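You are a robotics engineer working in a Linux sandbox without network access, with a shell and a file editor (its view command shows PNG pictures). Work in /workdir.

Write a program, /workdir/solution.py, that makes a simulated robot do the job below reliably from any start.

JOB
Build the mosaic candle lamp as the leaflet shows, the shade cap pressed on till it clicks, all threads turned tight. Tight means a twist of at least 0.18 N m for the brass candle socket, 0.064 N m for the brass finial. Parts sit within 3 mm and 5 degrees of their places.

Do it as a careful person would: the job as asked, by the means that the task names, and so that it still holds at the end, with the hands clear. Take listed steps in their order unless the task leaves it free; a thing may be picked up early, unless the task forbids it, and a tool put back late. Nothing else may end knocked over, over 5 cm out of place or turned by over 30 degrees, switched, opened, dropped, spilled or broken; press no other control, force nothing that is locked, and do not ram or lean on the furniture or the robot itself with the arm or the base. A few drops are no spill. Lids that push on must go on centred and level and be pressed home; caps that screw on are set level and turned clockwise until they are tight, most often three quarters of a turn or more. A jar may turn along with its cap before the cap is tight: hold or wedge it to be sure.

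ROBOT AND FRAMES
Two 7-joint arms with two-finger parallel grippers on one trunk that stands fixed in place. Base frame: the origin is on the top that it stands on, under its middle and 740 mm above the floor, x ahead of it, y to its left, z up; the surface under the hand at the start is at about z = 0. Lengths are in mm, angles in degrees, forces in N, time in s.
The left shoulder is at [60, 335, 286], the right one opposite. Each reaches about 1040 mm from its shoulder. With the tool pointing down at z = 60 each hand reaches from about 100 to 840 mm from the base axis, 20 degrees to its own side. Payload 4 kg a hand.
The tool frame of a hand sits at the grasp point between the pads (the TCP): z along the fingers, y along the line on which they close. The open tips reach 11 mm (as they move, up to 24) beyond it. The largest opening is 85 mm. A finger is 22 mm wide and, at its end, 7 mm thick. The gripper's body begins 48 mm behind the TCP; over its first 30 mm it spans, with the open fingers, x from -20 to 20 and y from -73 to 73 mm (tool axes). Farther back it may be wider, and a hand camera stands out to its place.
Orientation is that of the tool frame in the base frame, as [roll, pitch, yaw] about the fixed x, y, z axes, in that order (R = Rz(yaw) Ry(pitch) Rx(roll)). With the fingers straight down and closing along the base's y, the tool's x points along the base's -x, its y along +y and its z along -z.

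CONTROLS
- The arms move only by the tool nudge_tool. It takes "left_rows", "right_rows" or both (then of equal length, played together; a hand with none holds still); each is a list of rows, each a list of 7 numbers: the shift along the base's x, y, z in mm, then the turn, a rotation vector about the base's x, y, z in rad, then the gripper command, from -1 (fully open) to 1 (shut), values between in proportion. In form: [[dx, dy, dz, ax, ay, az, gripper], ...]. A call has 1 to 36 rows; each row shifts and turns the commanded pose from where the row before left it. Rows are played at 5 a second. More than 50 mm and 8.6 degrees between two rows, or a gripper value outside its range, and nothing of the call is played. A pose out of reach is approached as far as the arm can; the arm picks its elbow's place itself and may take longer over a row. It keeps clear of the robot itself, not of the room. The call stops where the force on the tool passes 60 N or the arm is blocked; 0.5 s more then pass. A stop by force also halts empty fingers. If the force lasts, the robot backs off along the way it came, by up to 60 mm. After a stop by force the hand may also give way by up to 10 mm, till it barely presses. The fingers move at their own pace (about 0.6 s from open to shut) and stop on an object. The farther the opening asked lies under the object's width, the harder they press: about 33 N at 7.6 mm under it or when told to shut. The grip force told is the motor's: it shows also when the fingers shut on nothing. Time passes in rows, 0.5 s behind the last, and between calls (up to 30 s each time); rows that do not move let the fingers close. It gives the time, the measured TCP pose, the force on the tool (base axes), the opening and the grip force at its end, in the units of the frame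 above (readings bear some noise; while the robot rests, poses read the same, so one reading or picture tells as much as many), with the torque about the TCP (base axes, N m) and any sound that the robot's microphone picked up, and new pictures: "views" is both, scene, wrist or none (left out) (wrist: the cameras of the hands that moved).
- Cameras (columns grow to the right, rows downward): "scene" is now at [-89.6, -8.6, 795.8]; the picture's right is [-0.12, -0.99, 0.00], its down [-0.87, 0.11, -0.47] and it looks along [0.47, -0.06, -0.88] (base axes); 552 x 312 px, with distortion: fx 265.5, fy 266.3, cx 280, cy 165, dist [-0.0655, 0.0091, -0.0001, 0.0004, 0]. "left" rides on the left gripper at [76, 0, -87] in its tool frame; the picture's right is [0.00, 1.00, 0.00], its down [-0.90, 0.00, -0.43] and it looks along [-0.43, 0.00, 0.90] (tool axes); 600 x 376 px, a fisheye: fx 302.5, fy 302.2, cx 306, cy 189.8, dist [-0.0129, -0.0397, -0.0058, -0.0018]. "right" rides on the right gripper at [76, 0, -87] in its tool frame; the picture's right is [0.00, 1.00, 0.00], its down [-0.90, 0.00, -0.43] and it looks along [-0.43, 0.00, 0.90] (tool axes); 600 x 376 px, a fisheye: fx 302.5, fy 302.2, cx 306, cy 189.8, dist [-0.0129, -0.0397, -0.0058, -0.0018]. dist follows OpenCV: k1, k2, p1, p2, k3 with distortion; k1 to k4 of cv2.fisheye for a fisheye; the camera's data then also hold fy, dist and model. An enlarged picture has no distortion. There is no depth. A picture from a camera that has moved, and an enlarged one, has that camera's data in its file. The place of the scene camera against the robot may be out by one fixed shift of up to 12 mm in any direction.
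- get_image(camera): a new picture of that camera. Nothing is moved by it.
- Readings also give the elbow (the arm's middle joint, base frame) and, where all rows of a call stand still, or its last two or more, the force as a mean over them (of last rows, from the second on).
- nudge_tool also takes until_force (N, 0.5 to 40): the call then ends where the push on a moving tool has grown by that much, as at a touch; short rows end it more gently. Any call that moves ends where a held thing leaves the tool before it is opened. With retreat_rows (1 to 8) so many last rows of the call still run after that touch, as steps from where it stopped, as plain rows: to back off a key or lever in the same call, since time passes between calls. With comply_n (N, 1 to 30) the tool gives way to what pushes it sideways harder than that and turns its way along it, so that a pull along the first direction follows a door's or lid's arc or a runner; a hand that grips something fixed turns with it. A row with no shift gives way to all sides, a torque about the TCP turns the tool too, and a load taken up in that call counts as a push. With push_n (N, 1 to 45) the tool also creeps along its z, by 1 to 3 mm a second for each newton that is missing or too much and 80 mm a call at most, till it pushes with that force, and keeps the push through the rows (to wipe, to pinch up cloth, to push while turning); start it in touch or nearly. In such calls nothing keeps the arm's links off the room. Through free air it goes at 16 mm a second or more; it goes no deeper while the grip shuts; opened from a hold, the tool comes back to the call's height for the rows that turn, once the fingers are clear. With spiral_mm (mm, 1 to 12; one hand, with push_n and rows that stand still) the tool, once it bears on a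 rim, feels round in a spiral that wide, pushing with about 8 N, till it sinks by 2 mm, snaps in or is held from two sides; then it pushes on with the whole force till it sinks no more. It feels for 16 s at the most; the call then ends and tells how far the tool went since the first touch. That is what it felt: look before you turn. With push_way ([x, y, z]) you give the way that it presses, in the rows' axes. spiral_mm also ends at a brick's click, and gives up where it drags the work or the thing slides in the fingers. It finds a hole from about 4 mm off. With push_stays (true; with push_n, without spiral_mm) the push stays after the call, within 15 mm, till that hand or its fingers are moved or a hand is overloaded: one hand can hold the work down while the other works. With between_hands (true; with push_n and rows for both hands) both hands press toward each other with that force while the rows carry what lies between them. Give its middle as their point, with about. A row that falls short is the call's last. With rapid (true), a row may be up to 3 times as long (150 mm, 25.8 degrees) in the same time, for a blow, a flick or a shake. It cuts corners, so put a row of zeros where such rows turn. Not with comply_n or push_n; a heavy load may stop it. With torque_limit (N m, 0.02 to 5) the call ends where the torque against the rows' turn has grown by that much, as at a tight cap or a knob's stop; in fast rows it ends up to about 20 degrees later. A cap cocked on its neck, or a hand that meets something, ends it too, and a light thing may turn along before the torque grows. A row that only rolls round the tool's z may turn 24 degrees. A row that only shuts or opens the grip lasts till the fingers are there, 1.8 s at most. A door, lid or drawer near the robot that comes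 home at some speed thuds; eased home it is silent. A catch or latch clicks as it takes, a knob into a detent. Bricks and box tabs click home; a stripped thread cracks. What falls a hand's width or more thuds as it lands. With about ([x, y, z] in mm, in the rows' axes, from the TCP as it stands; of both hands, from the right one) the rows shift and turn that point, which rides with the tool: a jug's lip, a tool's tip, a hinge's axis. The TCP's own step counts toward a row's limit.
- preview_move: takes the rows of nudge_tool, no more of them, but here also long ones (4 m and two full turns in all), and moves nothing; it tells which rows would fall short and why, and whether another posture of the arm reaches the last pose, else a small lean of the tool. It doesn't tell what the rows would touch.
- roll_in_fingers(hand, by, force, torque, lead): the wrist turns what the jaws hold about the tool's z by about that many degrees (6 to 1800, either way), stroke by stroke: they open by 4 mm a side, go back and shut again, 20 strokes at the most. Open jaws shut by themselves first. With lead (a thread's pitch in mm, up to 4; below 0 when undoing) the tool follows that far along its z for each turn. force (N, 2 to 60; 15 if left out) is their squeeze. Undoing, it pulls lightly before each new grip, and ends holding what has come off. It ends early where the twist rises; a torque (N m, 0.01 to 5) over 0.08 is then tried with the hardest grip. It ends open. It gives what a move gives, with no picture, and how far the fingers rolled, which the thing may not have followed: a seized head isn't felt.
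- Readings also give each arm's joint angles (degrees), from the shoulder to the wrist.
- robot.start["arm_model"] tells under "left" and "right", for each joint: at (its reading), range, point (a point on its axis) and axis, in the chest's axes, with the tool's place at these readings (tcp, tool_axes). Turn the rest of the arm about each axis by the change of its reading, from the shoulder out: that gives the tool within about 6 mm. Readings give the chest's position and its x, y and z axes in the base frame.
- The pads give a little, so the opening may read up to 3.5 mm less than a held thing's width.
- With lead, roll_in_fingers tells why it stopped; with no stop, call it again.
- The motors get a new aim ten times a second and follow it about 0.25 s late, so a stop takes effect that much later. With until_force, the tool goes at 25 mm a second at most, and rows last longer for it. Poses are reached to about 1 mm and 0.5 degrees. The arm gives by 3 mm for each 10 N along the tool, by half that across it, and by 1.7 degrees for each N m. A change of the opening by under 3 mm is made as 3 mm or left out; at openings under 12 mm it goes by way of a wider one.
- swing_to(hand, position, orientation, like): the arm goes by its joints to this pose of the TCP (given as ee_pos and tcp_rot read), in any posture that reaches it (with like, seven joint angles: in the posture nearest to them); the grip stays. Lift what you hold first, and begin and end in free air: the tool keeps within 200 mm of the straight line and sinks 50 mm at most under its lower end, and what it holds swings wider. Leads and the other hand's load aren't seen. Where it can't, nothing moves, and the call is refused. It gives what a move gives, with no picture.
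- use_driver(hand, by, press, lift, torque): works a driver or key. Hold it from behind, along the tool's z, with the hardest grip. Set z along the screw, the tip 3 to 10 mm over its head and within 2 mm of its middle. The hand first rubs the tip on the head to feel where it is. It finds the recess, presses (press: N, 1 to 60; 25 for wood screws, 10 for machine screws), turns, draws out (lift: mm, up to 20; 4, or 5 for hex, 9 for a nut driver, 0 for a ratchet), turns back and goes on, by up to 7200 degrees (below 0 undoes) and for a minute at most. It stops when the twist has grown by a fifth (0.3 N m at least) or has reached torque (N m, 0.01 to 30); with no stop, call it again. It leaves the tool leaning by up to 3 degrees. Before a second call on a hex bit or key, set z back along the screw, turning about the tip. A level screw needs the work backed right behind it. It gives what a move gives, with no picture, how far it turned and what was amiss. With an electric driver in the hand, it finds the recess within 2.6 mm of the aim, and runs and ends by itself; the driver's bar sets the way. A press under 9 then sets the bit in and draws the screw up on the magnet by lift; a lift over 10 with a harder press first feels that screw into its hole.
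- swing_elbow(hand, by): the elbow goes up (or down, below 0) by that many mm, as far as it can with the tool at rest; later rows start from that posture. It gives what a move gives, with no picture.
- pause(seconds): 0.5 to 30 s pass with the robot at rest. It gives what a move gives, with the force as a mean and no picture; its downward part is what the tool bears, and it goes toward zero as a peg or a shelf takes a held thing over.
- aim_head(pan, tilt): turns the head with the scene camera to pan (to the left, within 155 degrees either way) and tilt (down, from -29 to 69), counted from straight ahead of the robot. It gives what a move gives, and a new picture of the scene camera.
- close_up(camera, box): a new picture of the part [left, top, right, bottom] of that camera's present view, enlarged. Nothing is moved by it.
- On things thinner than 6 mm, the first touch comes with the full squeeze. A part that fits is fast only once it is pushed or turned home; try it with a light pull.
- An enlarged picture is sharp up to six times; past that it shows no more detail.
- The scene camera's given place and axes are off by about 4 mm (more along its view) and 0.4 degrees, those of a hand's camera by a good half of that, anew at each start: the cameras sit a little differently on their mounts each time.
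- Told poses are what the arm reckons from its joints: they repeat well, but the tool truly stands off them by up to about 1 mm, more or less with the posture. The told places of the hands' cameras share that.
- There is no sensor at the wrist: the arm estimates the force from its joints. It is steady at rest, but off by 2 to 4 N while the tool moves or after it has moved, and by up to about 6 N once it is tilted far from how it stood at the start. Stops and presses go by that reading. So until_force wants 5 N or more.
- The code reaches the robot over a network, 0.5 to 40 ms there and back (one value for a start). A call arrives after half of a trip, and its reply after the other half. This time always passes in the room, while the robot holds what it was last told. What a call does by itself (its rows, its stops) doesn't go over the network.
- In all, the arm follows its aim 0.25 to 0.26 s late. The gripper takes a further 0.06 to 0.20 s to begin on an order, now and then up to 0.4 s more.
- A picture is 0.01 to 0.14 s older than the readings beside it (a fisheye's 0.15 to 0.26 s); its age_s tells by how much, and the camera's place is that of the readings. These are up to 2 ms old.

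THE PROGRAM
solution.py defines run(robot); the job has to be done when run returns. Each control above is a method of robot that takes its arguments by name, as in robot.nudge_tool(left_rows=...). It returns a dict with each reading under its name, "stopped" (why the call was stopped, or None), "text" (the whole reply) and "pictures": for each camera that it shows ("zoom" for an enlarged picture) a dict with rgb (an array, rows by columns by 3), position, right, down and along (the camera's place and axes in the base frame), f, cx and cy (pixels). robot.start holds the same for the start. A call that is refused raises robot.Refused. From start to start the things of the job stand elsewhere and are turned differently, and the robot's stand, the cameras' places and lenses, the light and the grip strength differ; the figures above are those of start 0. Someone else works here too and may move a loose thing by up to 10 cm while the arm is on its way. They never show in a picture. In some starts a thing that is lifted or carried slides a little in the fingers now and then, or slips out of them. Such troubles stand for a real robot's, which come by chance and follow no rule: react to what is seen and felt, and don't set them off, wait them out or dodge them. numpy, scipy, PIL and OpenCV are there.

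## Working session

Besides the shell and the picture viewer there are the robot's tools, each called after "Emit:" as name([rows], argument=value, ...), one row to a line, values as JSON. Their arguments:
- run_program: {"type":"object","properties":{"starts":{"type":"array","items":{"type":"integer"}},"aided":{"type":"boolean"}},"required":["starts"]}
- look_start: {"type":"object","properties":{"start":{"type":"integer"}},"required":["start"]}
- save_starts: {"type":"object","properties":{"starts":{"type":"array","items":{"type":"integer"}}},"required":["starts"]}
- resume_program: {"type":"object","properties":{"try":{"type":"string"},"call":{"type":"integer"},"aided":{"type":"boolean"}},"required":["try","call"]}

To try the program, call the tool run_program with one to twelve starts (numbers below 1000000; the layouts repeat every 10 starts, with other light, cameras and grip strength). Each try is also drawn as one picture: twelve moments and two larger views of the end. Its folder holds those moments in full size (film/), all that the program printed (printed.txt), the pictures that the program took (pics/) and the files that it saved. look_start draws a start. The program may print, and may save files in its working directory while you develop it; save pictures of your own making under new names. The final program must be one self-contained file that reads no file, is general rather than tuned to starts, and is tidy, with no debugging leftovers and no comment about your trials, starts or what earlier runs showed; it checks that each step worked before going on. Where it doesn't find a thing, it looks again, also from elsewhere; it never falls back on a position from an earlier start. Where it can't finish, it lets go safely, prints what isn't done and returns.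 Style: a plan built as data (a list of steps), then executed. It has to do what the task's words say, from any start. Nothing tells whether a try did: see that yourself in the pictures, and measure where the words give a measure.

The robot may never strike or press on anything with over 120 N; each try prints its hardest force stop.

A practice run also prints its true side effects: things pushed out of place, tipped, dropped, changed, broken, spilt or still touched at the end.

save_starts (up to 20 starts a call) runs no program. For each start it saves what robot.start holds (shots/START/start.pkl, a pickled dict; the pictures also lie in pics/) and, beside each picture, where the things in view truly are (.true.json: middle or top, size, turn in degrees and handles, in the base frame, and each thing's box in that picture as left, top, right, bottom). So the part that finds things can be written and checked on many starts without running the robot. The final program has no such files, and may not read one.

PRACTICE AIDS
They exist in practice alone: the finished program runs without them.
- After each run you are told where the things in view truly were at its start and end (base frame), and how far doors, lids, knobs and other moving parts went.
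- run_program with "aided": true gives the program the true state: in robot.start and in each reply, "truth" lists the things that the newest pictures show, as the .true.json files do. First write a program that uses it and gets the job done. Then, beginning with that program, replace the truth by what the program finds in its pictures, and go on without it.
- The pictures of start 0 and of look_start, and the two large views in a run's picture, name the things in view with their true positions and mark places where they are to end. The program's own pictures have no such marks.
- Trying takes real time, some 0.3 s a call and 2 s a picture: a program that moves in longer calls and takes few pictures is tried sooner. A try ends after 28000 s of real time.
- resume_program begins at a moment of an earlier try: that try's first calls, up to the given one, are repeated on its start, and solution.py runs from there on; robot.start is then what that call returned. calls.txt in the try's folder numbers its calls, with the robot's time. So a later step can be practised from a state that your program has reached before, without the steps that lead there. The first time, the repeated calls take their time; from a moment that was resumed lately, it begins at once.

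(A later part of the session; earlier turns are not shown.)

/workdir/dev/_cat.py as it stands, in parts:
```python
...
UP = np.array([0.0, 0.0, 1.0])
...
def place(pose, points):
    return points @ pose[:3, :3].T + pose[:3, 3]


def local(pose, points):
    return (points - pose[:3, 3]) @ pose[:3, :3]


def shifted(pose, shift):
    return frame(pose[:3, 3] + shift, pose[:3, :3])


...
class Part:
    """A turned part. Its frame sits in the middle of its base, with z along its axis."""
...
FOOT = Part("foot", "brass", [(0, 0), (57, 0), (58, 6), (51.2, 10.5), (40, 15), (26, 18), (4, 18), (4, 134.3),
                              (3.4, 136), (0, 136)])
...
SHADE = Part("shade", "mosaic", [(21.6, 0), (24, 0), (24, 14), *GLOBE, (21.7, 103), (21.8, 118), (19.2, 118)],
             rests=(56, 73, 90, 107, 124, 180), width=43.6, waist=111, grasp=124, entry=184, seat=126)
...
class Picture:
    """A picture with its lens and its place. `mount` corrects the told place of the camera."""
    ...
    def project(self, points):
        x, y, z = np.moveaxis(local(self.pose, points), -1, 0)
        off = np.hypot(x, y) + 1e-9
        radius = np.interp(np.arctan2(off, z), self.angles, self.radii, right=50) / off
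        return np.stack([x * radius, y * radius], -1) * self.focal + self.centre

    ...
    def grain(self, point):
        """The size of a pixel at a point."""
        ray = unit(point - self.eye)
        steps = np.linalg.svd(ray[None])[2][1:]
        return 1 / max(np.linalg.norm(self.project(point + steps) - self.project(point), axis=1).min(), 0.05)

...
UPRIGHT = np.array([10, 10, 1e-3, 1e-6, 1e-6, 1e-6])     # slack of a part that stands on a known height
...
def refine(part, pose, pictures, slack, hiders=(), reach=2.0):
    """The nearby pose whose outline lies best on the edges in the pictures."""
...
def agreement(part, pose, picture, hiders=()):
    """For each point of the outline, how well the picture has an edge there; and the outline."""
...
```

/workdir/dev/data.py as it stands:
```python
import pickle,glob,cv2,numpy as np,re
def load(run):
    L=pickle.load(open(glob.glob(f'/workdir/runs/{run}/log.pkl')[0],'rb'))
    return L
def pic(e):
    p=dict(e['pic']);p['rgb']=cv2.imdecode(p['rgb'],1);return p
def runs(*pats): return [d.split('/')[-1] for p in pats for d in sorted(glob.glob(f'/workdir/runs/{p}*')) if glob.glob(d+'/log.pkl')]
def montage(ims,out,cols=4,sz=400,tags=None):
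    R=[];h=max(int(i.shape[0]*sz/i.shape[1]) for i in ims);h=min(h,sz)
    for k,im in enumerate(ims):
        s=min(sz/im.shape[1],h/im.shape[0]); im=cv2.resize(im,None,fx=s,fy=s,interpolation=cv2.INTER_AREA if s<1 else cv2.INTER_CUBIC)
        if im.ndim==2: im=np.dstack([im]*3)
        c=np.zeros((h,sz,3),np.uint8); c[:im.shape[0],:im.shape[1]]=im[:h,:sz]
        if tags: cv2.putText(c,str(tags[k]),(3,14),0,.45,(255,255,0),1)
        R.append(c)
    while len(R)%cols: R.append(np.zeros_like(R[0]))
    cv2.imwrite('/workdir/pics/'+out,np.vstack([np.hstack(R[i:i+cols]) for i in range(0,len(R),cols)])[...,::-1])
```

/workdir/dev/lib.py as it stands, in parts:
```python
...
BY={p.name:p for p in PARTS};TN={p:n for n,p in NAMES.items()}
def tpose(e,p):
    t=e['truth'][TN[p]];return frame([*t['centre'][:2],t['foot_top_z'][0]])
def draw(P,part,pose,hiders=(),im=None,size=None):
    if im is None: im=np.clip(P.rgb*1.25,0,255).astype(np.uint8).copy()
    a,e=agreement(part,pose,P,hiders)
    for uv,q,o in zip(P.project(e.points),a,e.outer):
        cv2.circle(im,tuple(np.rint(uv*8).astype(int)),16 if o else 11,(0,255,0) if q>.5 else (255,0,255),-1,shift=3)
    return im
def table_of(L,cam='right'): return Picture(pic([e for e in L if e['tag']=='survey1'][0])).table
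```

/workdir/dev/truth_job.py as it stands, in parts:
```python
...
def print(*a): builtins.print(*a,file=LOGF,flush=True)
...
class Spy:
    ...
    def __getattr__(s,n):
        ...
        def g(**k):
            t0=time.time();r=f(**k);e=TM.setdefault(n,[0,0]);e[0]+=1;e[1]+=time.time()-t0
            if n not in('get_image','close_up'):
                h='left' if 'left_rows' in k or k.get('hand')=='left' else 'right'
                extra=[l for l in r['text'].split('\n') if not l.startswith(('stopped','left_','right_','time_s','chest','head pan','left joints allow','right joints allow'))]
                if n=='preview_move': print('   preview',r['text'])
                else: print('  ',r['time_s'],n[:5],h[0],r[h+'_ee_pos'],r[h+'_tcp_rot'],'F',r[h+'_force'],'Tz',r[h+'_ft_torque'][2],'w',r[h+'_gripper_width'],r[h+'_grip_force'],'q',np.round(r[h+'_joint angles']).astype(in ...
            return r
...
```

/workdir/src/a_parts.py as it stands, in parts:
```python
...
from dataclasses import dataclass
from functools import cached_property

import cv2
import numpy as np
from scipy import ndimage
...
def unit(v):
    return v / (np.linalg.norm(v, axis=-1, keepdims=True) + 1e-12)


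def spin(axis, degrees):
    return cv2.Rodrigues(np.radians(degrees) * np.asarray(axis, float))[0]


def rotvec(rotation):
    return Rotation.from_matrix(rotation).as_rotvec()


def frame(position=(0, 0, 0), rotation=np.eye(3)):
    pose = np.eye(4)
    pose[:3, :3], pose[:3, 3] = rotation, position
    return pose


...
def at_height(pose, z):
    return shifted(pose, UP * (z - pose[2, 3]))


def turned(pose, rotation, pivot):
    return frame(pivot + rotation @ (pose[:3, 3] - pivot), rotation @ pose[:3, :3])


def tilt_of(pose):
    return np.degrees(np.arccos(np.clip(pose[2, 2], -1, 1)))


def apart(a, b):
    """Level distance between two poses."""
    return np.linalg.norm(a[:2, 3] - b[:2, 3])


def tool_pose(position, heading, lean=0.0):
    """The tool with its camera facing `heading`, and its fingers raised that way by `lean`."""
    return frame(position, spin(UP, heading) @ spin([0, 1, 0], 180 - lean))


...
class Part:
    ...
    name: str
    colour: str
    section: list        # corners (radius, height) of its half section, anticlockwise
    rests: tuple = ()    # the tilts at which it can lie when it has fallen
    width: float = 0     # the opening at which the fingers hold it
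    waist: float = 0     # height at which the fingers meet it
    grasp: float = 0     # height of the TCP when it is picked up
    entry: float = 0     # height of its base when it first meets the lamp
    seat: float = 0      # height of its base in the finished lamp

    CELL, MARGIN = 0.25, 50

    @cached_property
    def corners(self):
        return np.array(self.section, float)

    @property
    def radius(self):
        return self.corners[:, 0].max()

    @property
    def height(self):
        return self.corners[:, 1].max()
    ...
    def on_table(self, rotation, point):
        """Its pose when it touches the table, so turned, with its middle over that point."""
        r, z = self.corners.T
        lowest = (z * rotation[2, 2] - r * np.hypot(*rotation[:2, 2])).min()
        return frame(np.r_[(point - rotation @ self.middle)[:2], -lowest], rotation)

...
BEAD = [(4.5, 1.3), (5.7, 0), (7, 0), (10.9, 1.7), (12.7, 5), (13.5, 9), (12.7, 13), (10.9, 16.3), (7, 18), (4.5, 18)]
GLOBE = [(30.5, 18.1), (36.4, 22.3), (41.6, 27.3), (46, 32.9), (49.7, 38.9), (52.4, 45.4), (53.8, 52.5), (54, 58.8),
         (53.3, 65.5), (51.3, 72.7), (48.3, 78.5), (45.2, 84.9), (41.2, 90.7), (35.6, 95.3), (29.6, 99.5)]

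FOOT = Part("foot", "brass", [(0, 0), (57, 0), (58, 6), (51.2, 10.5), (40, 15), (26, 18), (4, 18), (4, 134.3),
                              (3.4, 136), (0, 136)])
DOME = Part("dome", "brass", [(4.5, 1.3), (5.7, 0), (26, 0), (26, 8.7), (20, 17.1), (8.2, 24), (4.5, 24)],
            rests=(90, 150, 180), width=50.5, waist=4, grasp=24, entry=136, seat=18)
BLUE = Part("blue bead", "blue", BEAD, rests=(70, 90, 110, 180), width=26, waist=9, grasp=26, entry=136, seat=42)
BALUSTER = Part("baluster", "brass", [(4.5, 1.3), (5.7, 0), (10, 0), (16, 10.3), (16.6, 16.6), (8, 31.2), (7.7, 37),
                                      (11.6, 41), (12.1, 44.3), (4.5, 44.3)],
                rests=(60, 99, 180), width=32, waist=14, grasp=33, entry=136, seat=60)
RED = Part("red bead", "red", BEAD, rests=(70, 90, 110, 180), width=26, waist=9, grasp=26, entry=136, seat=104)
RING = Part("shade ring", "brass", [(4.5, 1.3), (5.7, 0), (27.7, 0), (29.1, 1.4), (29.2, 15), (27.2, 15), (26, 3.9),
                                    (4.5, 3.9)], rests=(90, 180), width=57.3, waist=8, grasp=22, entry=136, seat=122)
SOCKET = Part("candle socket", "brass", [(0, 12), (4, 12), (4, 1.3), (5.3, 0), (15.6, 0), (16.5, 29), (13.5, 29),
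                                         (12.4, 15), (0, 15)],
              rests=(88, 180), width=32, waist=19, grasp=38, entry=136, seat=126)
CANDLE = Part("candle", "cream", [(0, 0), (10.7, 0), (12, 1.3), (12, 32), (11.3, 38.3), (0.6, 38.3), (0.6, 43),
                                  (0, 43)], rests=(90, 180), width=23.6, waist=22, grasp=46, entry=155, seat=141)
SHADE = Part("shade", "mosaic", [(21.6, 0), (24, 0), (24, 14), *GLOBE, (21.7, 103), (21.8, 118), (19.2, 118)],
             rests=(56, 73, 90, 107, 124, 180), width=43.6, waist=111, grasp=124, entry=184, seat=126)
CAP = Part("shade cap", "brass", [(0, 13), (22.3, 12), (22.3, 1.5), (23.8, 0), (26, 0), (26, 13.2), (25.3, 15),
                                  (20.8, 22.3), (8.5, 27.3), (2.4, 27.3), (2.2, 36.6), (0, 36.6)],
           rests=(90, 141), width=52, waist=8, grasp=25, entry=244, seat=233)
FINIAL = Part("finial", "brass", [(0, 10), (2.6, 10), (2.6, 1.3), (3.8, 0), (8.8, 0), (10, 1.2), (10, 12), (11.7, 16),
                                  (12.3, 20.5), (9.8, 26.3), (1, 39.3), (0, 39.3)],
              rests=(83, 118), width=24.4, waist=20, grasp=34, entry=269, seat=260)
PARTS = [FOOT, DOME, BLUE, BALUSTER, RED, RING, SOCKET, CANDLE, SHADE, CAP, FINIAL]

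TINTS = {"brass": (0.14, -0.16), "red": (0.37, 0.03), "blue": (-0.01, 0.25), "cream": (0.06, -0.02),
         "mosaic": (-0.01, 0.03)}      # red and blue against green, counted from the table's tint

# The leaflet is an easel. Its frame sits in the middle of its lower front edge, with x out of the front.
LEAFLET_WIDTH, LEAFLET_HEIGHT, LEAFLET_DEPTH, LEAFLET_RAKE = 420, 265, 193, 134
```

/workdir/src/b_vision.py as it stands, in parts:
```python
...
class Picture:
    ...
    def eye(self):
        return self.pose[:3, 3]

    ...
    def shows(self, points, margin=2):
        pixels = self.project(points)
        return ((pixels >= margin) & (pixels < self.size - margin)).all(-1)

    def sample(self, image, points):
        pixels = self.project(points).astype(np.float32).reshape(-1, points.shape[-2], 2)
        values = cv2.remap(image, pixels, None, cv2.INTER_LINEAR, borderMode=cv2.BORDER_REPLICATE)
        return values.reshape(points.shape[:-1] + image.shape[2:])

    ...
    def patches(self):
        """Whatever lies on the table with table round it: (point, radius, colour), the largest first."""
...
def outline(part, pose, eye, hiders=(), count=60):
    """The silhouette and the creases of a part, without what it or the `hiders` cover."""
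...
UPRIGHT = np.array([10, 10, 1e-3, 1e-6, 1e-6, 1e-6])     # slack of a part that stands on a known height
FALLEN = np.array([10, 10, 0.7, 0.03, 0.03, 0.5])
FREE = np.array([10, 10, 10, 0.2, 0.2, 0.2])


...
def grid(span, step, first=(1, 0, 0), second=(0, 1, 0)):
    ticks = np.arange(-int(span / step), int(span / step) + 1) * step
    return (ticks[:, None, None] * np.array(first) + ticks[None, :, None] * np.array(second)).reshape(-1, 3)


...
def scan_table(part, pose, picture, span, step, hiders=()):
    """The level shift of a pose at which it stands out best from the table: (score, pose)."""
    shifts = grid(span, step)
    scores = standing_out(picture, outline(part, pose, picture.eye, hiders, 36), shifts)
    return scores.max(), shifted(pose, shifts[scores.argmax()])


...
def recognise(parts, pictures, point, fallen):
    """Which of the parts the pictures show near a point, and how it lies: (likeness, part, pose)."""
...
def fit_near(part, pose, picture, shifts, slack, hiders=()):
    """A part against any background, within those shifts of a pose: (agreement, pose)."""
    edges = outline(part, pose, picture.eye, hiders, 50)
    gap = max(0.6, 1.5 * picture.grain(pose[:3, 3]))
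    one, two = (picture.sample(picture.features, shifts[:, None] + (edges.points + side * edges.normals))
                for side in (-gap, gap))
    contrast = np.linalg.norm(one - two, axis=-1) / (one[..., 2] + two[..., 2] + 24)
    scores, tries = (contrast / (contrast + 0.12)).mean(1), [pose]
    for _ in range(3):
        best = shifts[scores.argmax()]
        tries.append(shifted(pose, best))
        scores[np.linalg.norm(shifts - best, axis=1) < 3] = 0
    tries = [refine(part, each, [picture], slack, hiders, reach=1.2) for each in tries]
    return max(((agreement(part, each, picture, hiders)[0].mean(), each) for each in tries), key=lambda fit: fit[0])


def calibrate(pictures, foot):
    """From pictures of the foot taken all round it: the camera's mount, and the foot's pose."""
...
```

View /workdir/pics/m.png

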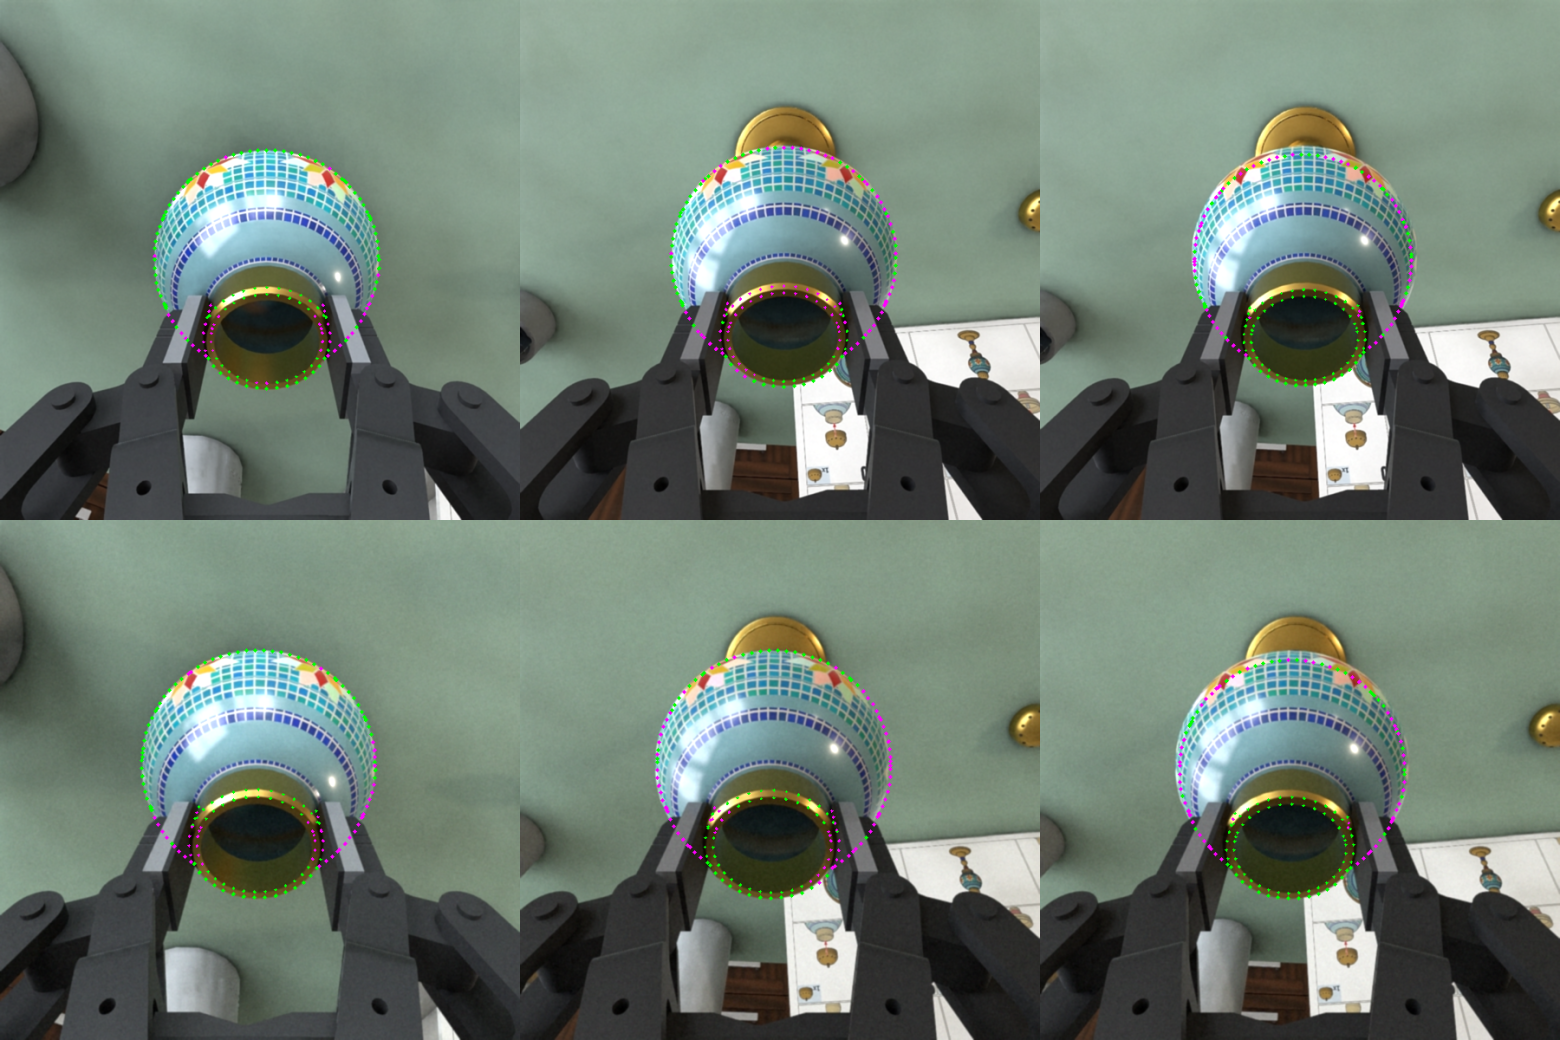

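```bash
cd /workdir/dev; cat > held3.py <<'EOF'
from lib import *
M=pickle.load(open('mounts.pkl','rb'))
np.set_printoptions(suppress=True,linewidth=170,precision=2)
ims=[];D=[]
for r in runs('018','019','020'):
    L=load(r);tb=table_of(L)
    e=[e for e in L if e['tag']=='calz1'][0];T=tpose(e,FOOT);off=(refine(FOOT,T,[Picture(pic(e),M[r],tb)],UPRIGHT,reach=3)-T)[:3,3]
    for e in L:
        k=e['tag'].split(':')
        if k[-1]!='shade': continue
        if k[0] in('gripz','hoverz'):
            p=BY[k[1]];P=Picture(pic(e),M[r],tb);u=refine(p,shifted(tpose(e,p),off),[P],UPRIGHT)
            if k[0]=='gripz': D.append((P,u))
            if len(ims)<4:
                c=P.project(place(u,UP*112));s=int(36/P.grain(place(u,UP*112)));x,y=c.astype(int)
                im=np.clip(P.rgb*1.3,0,255).astype(np.uint8)[y-s:y+s,x-s:x+s];k=750/(2*s);im=cv2.resize(im,(750,750),interpolation=cv2.INTER_CUBIC)
                a,ed=agreement(p,u,P)
                for uv,q in zip(P.project(ed.points),a): cv2.circle(im,tuple(np.rint((uv+.5-[x-s,y-s])*k-.5).astype(int)),2,(0,255,0) if q>.5 else (255,0,255),-1)
                ims.append(im)
montage(ims,'m.png',2,750)
EOF
time python held3.py
```

```text
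real	0m4.663s
user	0m4.192s
sys	0m0.362s
```

View /workdir/pics/m.png

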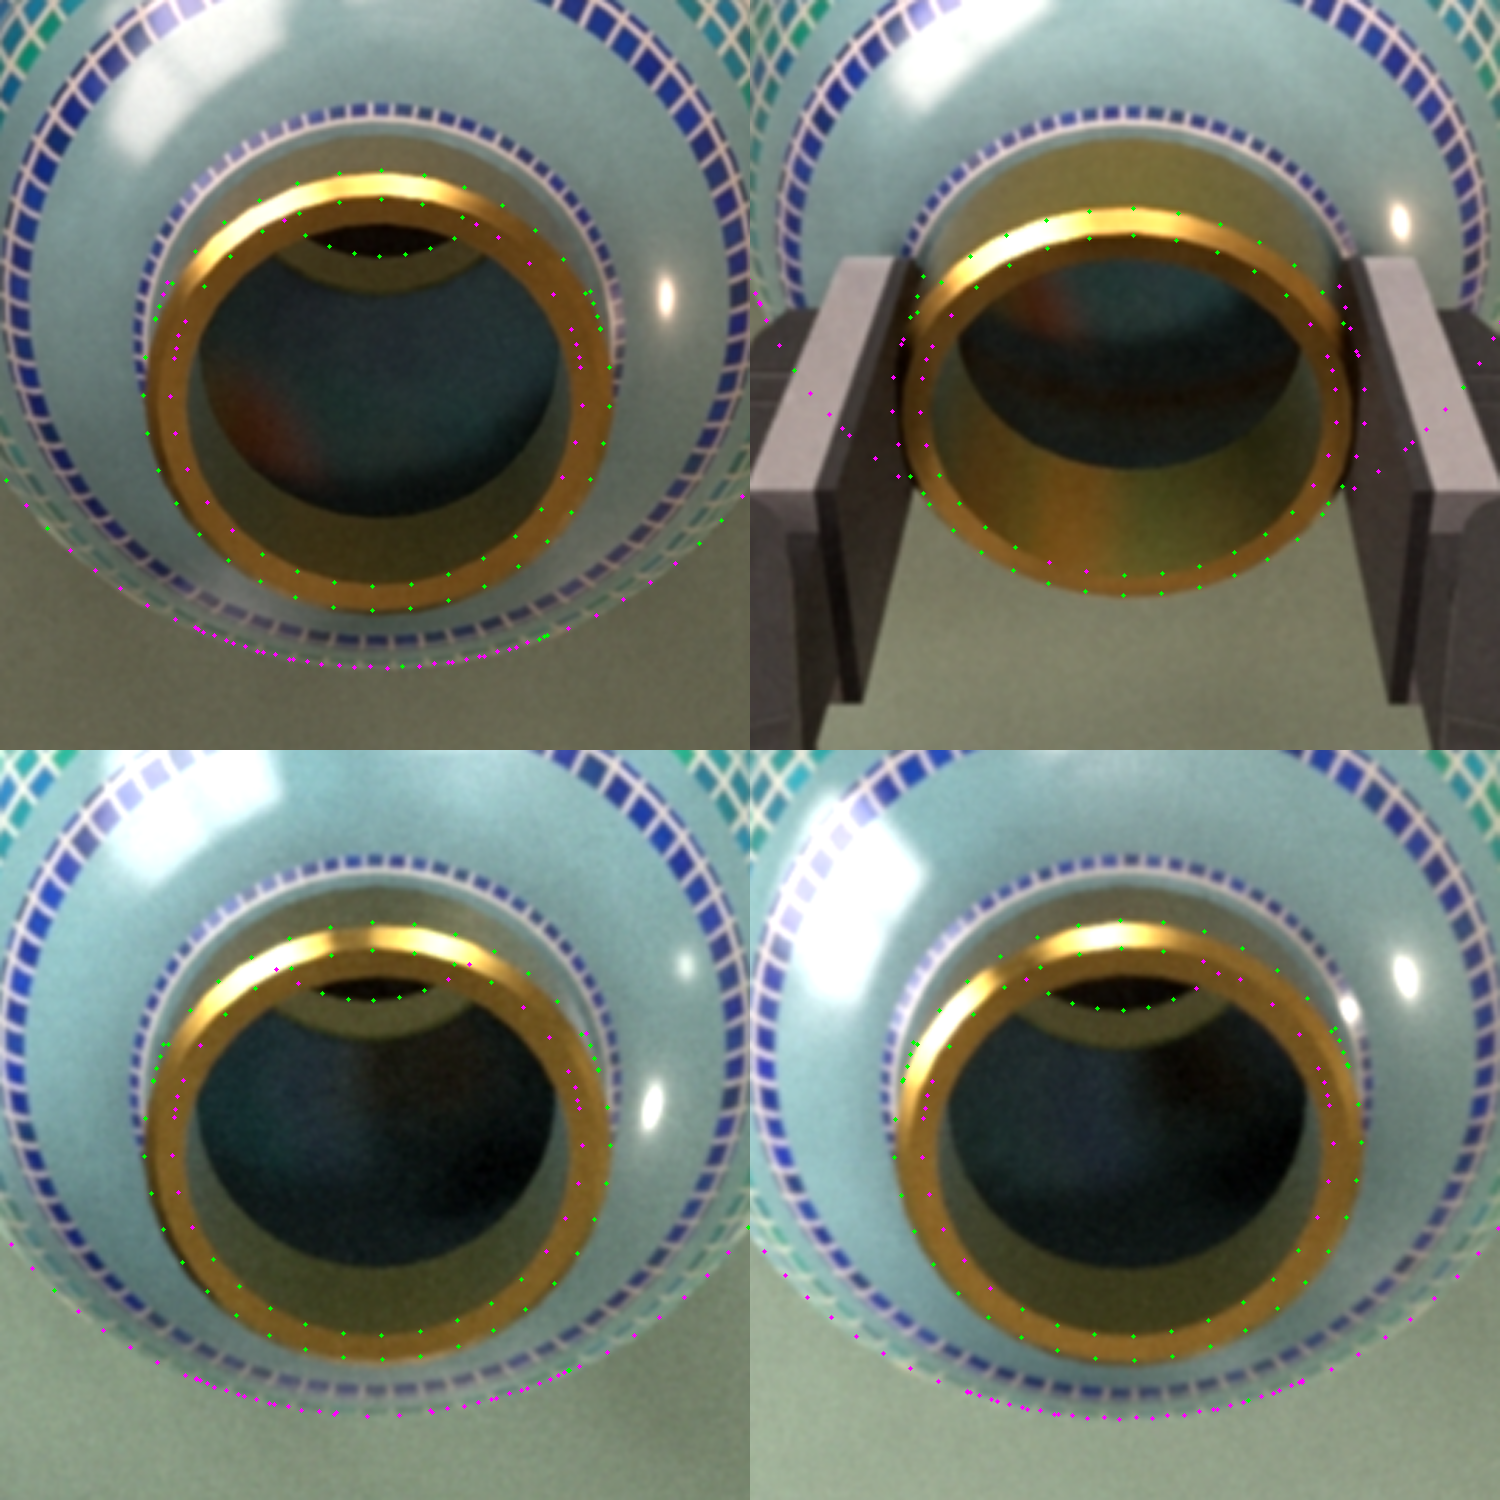

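```bash
cd /workdir/dev; cat > neck.py <<'EOF'
from lib import *
import sol
from scipy.optimize import minimize
M=pickle.load(open('mounts.pkl','rb'))
np.set_printoptions(suppress=True,linewidth=170,precision=2)
D=[]
for r in runs('018','019','020')[::2]:
    L=load(r);tb=table_of(L)
    e=[e for e in L if e['tag']=='calz1'][0];T=tpose(e,FOOT);off=(refine(FOOT,T,[Picture(pic(e),M[r],tb)],UPRIGHT,reach=3)-T)[:3,3]
    for e in L:
        k=e['tag'].split(':')
        if k[-1]=='shade' and k[0] in('gripz','hoverz'):
            P=Picture(pic(e),M[r],tb);P.features;D.append([P,refine(SHADE,shifted(tpose(e,SHADE),off),[P],UPRIGHT)])
def mk(v):
    ro,zc,rc,zt,ri,zi,zb=v
    return Part('shade','mosaic',[(21.6,0),(24,0),(24,14),*sol.GLOBE,(ro,zb),(ro,zc),(rc,zt),(ri,zt),(ri,zi),(21.6,zi-3)])
def score(v,refit=False):
    p=mk(v);s=[]
    for d in D:
        if refit: d[1]=refine(p,d[1],[d[0]],UPRIGHT,reach=1.5)
        a,e=agreement(p,d[1],d[0]);s.append(a[local(d[1],e.points)[:,2]>101].mean())
    return np.mean(s)
v=np.array([21.8,116.6,20.4,118,18.4,104,103.])
for it in range(3):
    print(v,score(v,True))
    for i in range(7):
        c=v[i]+np.array([-3,-2,-1,-.5,0,.5,1,2,3] if i>4 and it==0 else [-.6,-.3,0,.3,.6])
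        s=[score(np.r_[v[:i],x,v[i+1:]]) for x in c];v[i]=c[int(np.argmax(s))]
print(v,score(v,True))
p=mk(v);ims=[draw(P,p,u) for P,u in D[:4]];montage(ims,'m.png',2,750)
EOF
time python neck.py
```

```text
[ 21.8 116.6  20.4 118.   18.4 104.  103. ] 0.5535142972082802
[ 22.1 116.9  20.1 118.3  17.8 103.  106. ] 0.8160603353549386
[ 21.8 117.2  19.5 118.9  17.8 103.  106.6] 0.8635028335326628
[ 21.8 117.5  18.9 119.5  17.8 103.3 107.2] 0.8754746351099391
real	0m28.280s
user	0m26.680s
sys	0m0.676s
```

```bash
cd /workdir/dev; sed -i 's/^v=np.array.*/v=np.array([22.1,116.3,20.2,118,18.0,103,106.])/; s/for i in range(7):/for i in (0,1,2,4,5,6):/; s/\[-3,-2,-1,-.5,0,.5,1,2,3\] if i>4 and it==0 else \[-.6,-.3,0,.3,.6\]/[-.8,-.4,-.2,0,.2,.4,.8]/' neck.py; python neck.py
```

```text
[ 22.1 116.3  20.2 118.   18.  103.  106. ] 0.7230785878561944
[ 22.3 116.5  19.4 118.   17.8 102.6 106.8] 0.7826039227540819
[ 21.9 116.7  18.6 118.   18.  102.4 107.6] 0.8255844568153184
[ 21.9 116.9  18.2 118.   18.  102.6 107.8] 0.8062201150419497
```

View /workdir/pics/m.png

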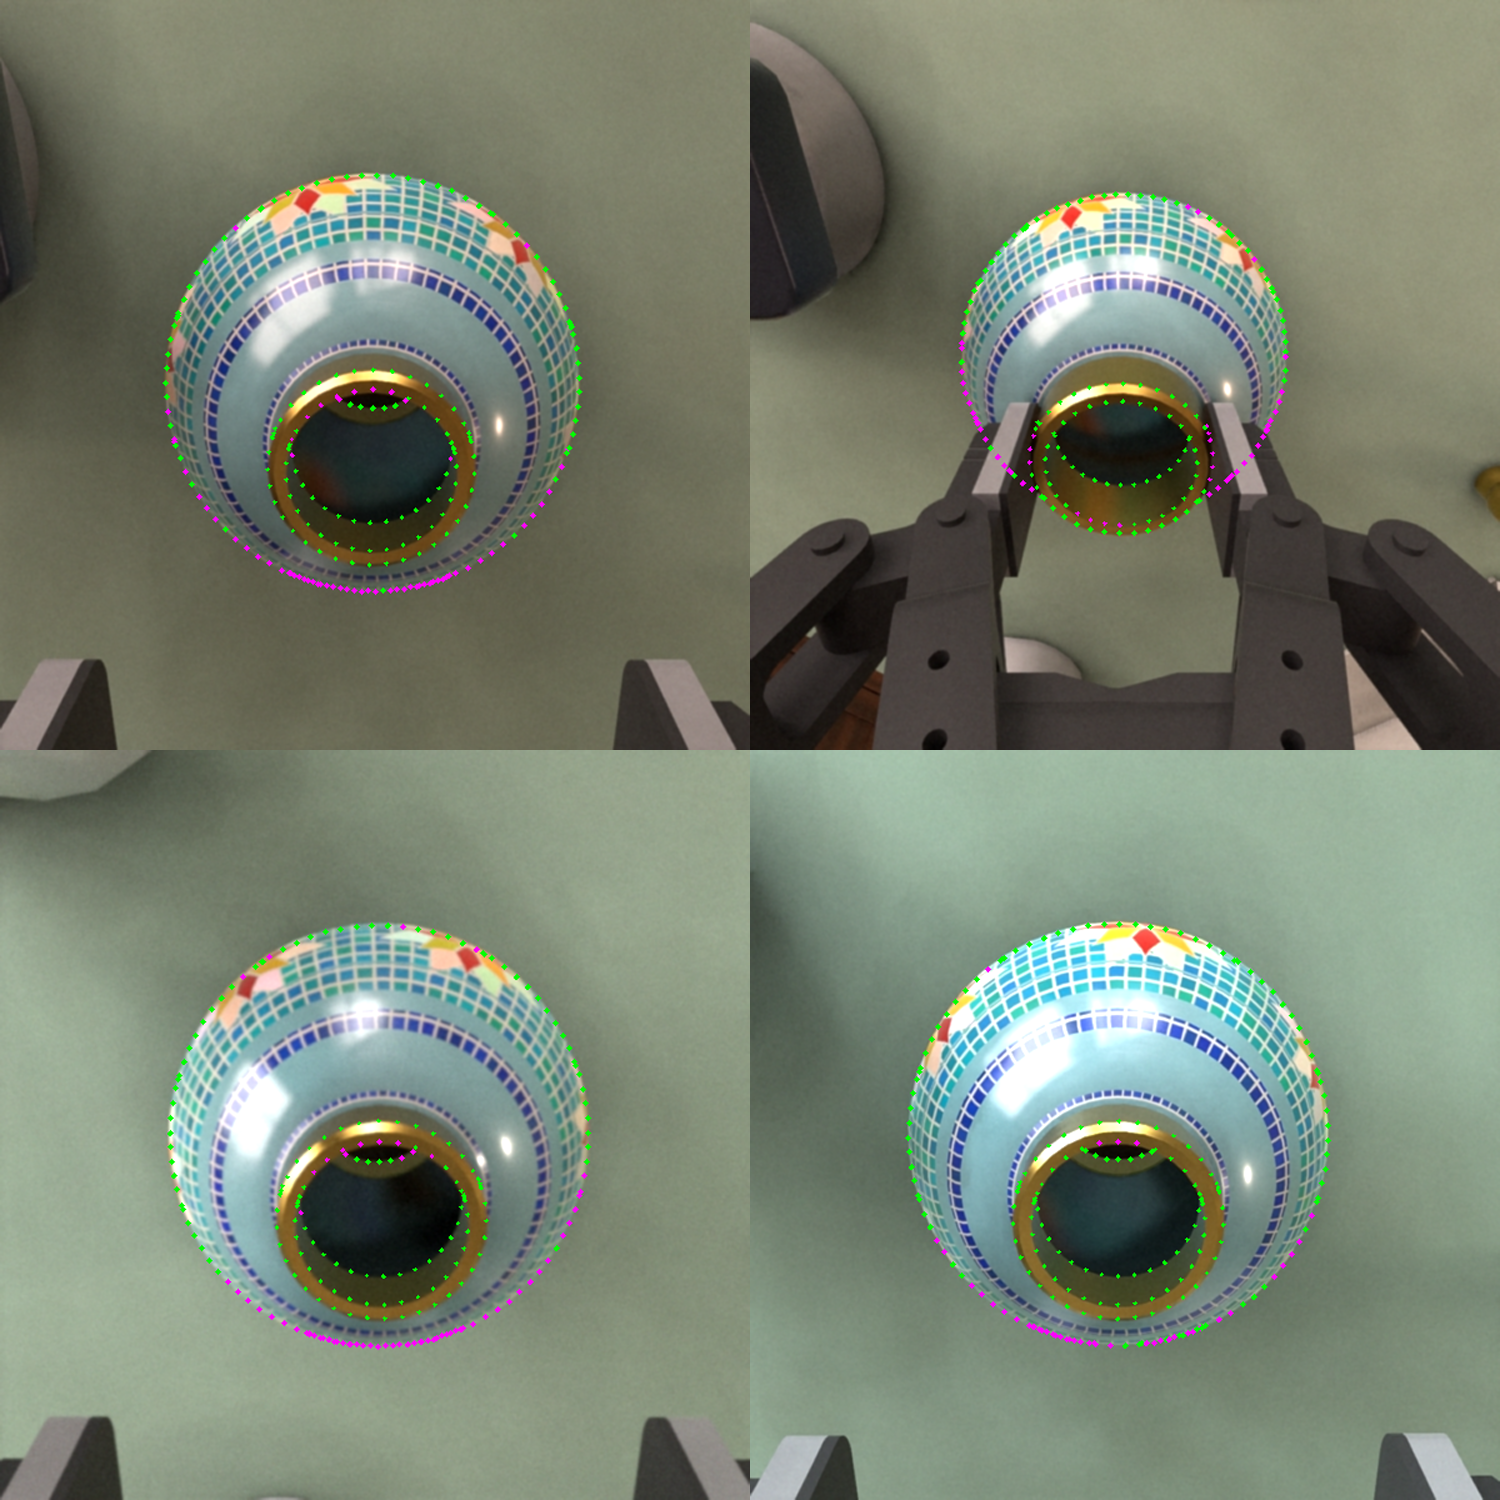

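```bash
cd /workdir; python - <<'EOF'
import re
a=open('src/a_parts.py').read()
a=a.replace('''SHADE = Part("shade", "mosaic", [(21.6, 0), (24, 0), (24, 14), *GLOBE, (21.7, 103), (21.8, 118), (19.2, 118)],
             rests=(56, 73, 90, 107, 124, 180), width=43.6, waist=111, grasp=124, entry=184, seat=126)''','''SHADE = Part("shade", "mosaic", [(21.6, 0), (24, 0), (24, 14), *GLOBE, (21.9, 104), (21.9, 116.6), (19, 118),
                                 (18, 118), (18, 102.5), (21.6, 99.5)],
             rests=(56, 73, 90, 107, 124, 180), width=43.6, waist=112, grasp=125, entry=184, seat=126)''')
open('src/a_parts.py','w').write(a)
EOF
cd dev; python held2.py
```

```text
018_start1 true [ 0.29 -0.16  1.  ] fit [ 1.17  0.75 -0.15] unbiased [0.3  0.74 0.16] 0.67 0.53 0.9
019_start7 true [-2.    0.58  0.5 ] fit [-0.42  0.97 -0.81] unbiased [-1.48  1.02 -0.2 ] 0.67 0.32 0.33
019_start8 true [-0.49  0.82  0.3 ] fit [ 0.14 -0.06 -0.53] unbiased [-1.16  0.03 -0.12] 0.71 0.46 0.73
020_start110 true [-0.95  1.5   1.  ] fit [ 1.05  0.88 -0.72] unbiased [-0.42  0.93 -0.33] 0.66 0.38 0.95
020_start211 true [ 2.91 -0.93  6.19] fit [ 3.44 -0.61  5.19] unbiased [ 2.36 -0.5   5.44] 0.64 0.24 1.13
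020_start3 true [ 0.4  -0.08  0.6 ] fit [ 1.56  0.6  -0.8 ] unbiased [ 0.71  0.62 -0.04] 0.67 0.55 0.2
020_start312 true [-0.44  1.15  0.51] fit [ 0.75  0.25 -0.71] unbiased [-0.51  0.23  0.05] 0.67 0.46 0.35
020_start4 true [ 1.18 -0.15  0.2 ] fit [1.94 0.62 0.01] unbiased [0.65 0.64 0.31] 0.65 0.45 0.67
020_start413 true [ 0.34 -0.45  0.4 ] fit [ 1.48 -0.69 -0.75] unbiased [-0.1  -0.58 -0.18] 0.67 0.45 0.35
020_start6 true [-0.29  1.17  0.4 ] fit [ 0.59  1.19 -0.58] unbiased [-0.67  1.   -0.15] 0.66 0.45 0.89
020_start716 true [ 1.97 -0.82 -0.01] fit [ 2.59 -1.04 -0.74] unbiased [ 0.8  -1.13  0.01] 0.64 0.38 0.64
020_start817 true [ 1.65  1.   -0.19] fit [ 2.35  1.07 -1.07] unbiased [ 1.03  0.86 -0.46] 0.69 0.52 0.84
```

```bash
cd /workdir; python - <<'EOF'
a=open('src/a_parts.py').read()
a=a.replace('''from functools import cached_property
''','''from functools import cached_property
from itertools import product
from typing import Callable
''')
a=a.replace('''    seat: float = 0      # height of its base in the finished lamp

''','''    seat: float = 0      # height of its base in the finished lamp
    proud: float = 0     # how far above its seat it stays until it is pressed or screwed home
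    pitch: float = 0     # of its thread
    play: float = 0.15   # how far it is likely to sit off the axis
    onto: "Part" = None  # the part whose axis it shares

''')
i=a.index('FOOT = Part(');j=a.index('PARTS = [')
a=a[:i]+'''FOOT = Part("foot", "brass",
            [(0, 0), (57, 0), (58, 6), (51.2, 10.5), (40, 15), (26, 18), (4, 18), (4, 134.3), (3.4, 136), (0, 136)])
DOME = Part("dome", "brass",
            [(4.5, 1.3), (5.7, 0), (26, 0), (26, 8.7), (20, 17.1), (8.2, 24), (4.5, 24)],
            rests=(90, 150, 180), width=51, waist=4, grasp=24, entry=136, seat=18, onto=FOOT)
BLUE = Part("blue bead", "blue", BEAD,
            rests=(70, 90, 110, 180), width=26, waist=9, grasp=26, entry=136, seat=42, onto=FOOT)
BALUSTER = Part("baluster", "brass",
                [(4.5, 1.3), (5.7, 0), (10, 0), (16, 10.3), (16.6, 16.6), (8, 31.2), (7.7, 37), (11.6, 41),
                 (12.1, 44.3), (4.5, 44.3)],
                rests=(60, 99, 180), width=32, waist=14, grasp=33, entry=136, seat=60, onto=FOOT)
RED = Part("red bead", "red", BEAD,
           rests=(70, 90, 110, 180), width=26, waist=9, grasp=26, entry=136, seat=104, onto=FOOT)
RING = Part("shade ring", "brass",
            [(4.5, 1.3), (5.7, 0), (27.7, 0), (29.1, 1.4), (29.2, 15), (27.2, 15), (26, 3.9), (4.5, 3.9)],
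            rests=(90, 180), width=57.3, waist=8, grasp=22, entry=136, seat=122, onto=FOOT)
SOCKET = Part("candle socket", "brass",
              [(0, 12), (4, 12), (4, 1.3), (5.3, 0), (15.6, 0), (16.5, 29), (13.5, 29), (12.4, 15), (0, 15)],
              rests=(88, 180), width=32, waist=19, grasp=38, entry=136, seat=126, proud=7.5, pitch=1.25, onto=FOOT)
CANDLE = Part("candle", "cream",
              [(0, 0), (10.7, 0), (12, 1.3), (12, 32), (11.3, 38.3), (0.6, 38.3), (0.6, 43), (0, 43)],
              rests=(90, 180), width=23.6, waist=22, grasp=46, entry=155, seat=141, play=0.3, onto=FOOT)
SHADE = Part("shade", "mosaic",
             [(21.6, 0), (24, 0), (24, 14), *GLOBE, (21.9, 104), (21.9, 116.6), (19, 118), (18, 118), (18, 102.5),
              (21.6, 99.5)],
             rests=(56, 73, 90, 107, 124, 180), width=43.6, waist=112, grasp=125, entry=184, seat=126, play=2,
             onto=FOOT)
CAP = Part("shade cap", "brass",
           [(0, 13), (22.3, 12), (22.3, 1.5), (23.8, 0), (26, 0), (26, 13.2), (25.3, 15), (20.8, 22.3), (8.5, 27.3),
            (2.4, 27.3), (2.2, 36.6), (0, 36.6)],
           rests=(90, 141), width=52, waist=8, grasp=25, entry=244, seat=233, proud=1.3, play=0.5, onto=SHADE)
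FINIAL = Part("finial", "brass",
              [(0, 10), (2.6, 10), (2.6, 1.3), (3.8, 0), (8.8, 0), (10, 1.2), (10, 12), (11.7, 16), (12.3, 20.5),
               (9.8, 26.3), (1, 39.3), (0, 39.3)],
              rests=(83, 118), width=24.4, waist=20, grasp=34, entry=269, seat=260, proud=6.5, pitch=1, onto=CAP)
'''+a[j:]
a=a.replace('''def tilt_of(pose):''','''def moved_spheres(pose, spheres):
    return np.column_stack([place(pose, spheres[:, :3]), spheres[:, 3]])


def headroom(spheres):
    """How far spheres (x, y, z, radius) stay above the table."""
    return (spheres[:, 2] - spheres[:, 3]).min()


def tilt_of(pose):''')
open('src/a_parts.py','w').write(a)

b=open('src/b_vision.py').read()
b=b.replace('''    edges = outline(part, pose, picture.eye, hiders, 50)
    gap =''','''    edges = outline(part, pose, picture.eye, hiders, 50)
    if len(edges.points) < 8:
        return 0.0, pose
    gap =''')
b=b.replace('''    tries = [refine(part, each, [picture], slack, hiders, reach=1.2) for each in tries]
    return max(((agreement(part, each, picture, hiders)[0].mean(), each) for each in tries), key=lambda fit: fit[0])
''','''    tries = [refine(part, each, [picture], slack, hiders, reach=1.2) for each in tries]
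    matches = [agreement(part, each, picture, hiders)[0] for each in tries]
    return max(zip([each.sum() / max(len(each), 8) for each in matches], tries), key=lambda fit: fit[0])
''')
b=b.replace('''FALLEN = np.array([10, 10, 0.7, 0.03, 0.03, 0.5])
FREE = np.array([10, 10, 10, 0.2, 0.2, 0.2])
''','''FALLEN = np.array([10, 10, 0.7, 0.03, 0.03, 0.5])
''')
open('src/b_vision.py','w').write(b)
EOF
cat > src/c_arm.py <<'EOF'


# ------------------------------------------------------------------ the arms

FULL_OPENING = 85.0
UPPER_ARM, FOREARM, WRIST = 421, 314, 310      # the last is the way from the wrist to the TCP
CAMERA = np.array([76.0, 0.0, -87.0])          # in the tool frame
ROLL_RANGE = 155                               # how far a hand can turn either way from its easy heading


class Trouble(Exception):
    """A step did not go as it should."""


def finger_reach(opening):
    """How far the fingertips stand out beyond the TCP."""
    return np.interp(opening, [0, 26, 50, 70, 85], [24, 23.3, 20.5, 16, 11])


def gripper_spheres(opening):
    """Spheres (x, y, z, radius) in the tool frame that cover the gripper, its camera and the wrist."""
    tip, pad, knuckle = finger_reach(opening), opening / 2 + 4, 46 + 0.15 * opening
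    finger = [(7, pad, tip - 4, 4), (7, pad + 1, tip - 18, 5), (6, pad + 5, tip - 34, 8), (6, pad + 13, tip - 52, 12),
              (6, knuckle, -52, 14), (6, knuckle, -82, 14), (0, 20, -68, 20)]
    body = [(0, 0, -120, 38), (0, 0, -160, 38), (0, 0, -205, 38), (0, 0, -260, 50), (0, 0, -320, 50),
            (-40, 0, -105, 22), (81, 0, -101, 25), (54, 22, -155, 27), (54, -22, -155, 27)]
    return np.array([(i * x, j * y, z, r) for x, y, z, r in finger for i in (-1, 1) for j in (-1, 1)] + body)


def rows_along(poses, opening):
    return [np.r_[b[:3, 3] - a[:3, 3], rotvec(b[:3, :3] @ a[:3, :3].T), 1 - 2 * opening / FULL_OPENING].tolist()
            for a, b in zip(poses, poses[1:])]


class Link:
    """The robot, with its latest readings."""

    def __init__(self, robot):
        self.robot, self.readings = robot, dict(robot.start)
        self.settled = True

    def call(self, control, **arguments):
        try:
            reply = getattr(self.robot, control)(**arguments)
        except self.robot.Refused as refusal:
            raise Trouble(f"{control} was refused: {refusal}") from None
        self.readings.update(reply)
        self.settled = control not in ("nudge_tool", "swing_to")
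        return reply

    def settle(self):
        if not self.settled:
            self.call("pause", seconds=0.5)


class Hand:
    """One arm with its gripper."""

    def __init__(self, link, side):
        self.link, self.side = link, side
        self.sign = 1 if side == "left" else -1
        self.shoulder = np.array([60.0, 335.0 * self.sign, 286.0])
        self.aim, self.opening = self.pose, FULL_OPENING      # what the motors were last told
        self.load, self.hold = None, np.eye(4)                # the part it carries, and its pose in the tool frame
        self.heard = ""

    def reading(self, name):
        return np.array(self.link.readings[f"{self.side}_{name}"], float)

    @property
    def pose(self):
        rotation = Rotation.from_euler("xyz", self.reading("tcp_rot"), degrees=True)
        return frame(self.reading("ee_pos"), rotation.as_matrix())

    @property
    def width(self):
        return float(self.reading("gripper_width"))

    @property
    def load_pose(self):
        return self.pose @ self.hold

    def is_at(self, pose, mm, degrees):
        here = self.pose
        return (np.linalg.norm(here[:3, 3] - pose[:3, 3]) < mm
                and np.linalg.norm(rotvec(here[:3, :3] @ pose[:3, :3].T)) < np.radians(degrees))

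    def easy_heading(self, position):
        """The heading that puts the last joint in the middle of its range."""
        x, y = position[:2] - self.shoulder[:2]
        return np.degrees(np.arctan2(y, x)) + 165 * self.sign

    def heading(self, pose):
        """The heading of a tool pose, counted the way that the last joint can turn."""
        middle = self.easy_heading(pose[:3, 3])
        return middle + (np.degrees(np.arctan2(-pose[0, 1], pose[1, 1])) - middle + 180) % 360 - 180

    def roll_of(self, pose):
        return self.heading(pose) - self.easy_heading(pose[:3, 3])

    def forearm(self, pose):
        """The wrist, and the elbow at its highest."""
        wrist = pose[:3, 3] - WRIST * pose[:3, 2]
        span, way = np.linalg.norm(wrist - self.shoulder), unit(wrist - self.shoulder)
        along = min((UPPER_ARM ** 2 - FOREARM ** 2 + span ** 2) / (2 * span), UPPER_ARM)
        return wrist, self.shoulder + along * way + np.sqrt(UPPER_ARM ** 2 - along ** 2) * unit(UP - way[2] * way)

    def reaches(self, pose):
        """Whether the arm gets there without stretching out, folding up or flipping its wrist."""
        wrist, elbow = self.forearm(pose)
        ahead, aside = unit(wrist - elbow), unit(np.cross(UP, wrist - self.shoulder))
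        ahead, aside, under = np.array([ahead, aside, np.cross(aside, ahead)]) @ pose[:3, 2]
        return 250 < np.linalg.norm(wrist - self.shoulder) < 722 and ahead > -0.4 and under > 0.13 - 0.4 * abs(aside)

    def spheres(self, poses, opening):
        """Spheres that cover the hand and its load at each pose, and its forearm where that is low."""
        own = gripper_spheres(opening)
        if self.load:
            own = np.vstack([own, moved_spheres(self.hold, self.load.spheres)])
        arm = np.vstack([np.linspace(*self.forearm(pose), 6) for pose in poses])
        arm = arm[arm[:, 2] < 330]
        return np.vstack([*(moved_spheres(pose, own) for pose in poses), np.c_[arm, np.full(len(arm), 50)]])

    def path(self, stations, pace):
        """Poses along straight lines through the stations, at most `pace` mm and 8 degrees apart."""
        poses = [stations[0]]
        for start, end in zip(stations, stations[1:]):
            turn = self.heading(end) - self.heading(start)
            bend = rotvec(spin(UP, -turn) @ end[:3, :3] @ start[:3, :3].T)
            shift = end[:3, 3] - start[:3, 3]
            count = int(max(np.linalg.norm(shift) / pace, np.hypot(turn, np.degrees(np.linalg.norm(bend))) / 8) + 0.99)
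            poses += [frame(start[:3, 3] + t * shift, spin(UP, t * turn) @ cv2.Rodrigues(t * bend)[0] @ start[:3, :3])
                      for t in np.linspace(0, 1, count + 1)[1:]]
        return poses

    def could_pass(self, stations):
        """Asks the robot whether the arm can go through the stations."""
        poses = self.path([self.aim, *stations], 60)
        poses = [poses[round(index)] for index in np.linspace(0, len(poses) - 1, min(len(poses), 37))]
        try:
            reply = self.link.call("preview_move", **{f"{self.side}_rows": rows_along(poses, self.opening)})
        except Trouble:
            return False
        return "every row is in reach" in reply["text"]

    def follow(self, poses, **options):
        """Plays one row for each pose, at the present opening. Returns why it was stopped, or None."""
        for first in range(0, len(poses), 36):
            chain = [self.aim, *poses[first:first + 36]]
            reply = self.link.call("nudge_tool", **{f"{self.side}_rows": rows_along(chain, self.opening)}, **options)
            self.heard += str(reply.get("heard") or "")
            self.aim = self.pose if reply["stopped"] or not self.is_at(chain[-1], 8, 4) else chain[-1]
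            if self.load and self.width < self.load.width - 8:
                raise Trouble(f"the {self.load.name} slipped out of the fingers")
            if reply["stopped"]:
                return reply["stopped"]
        return None

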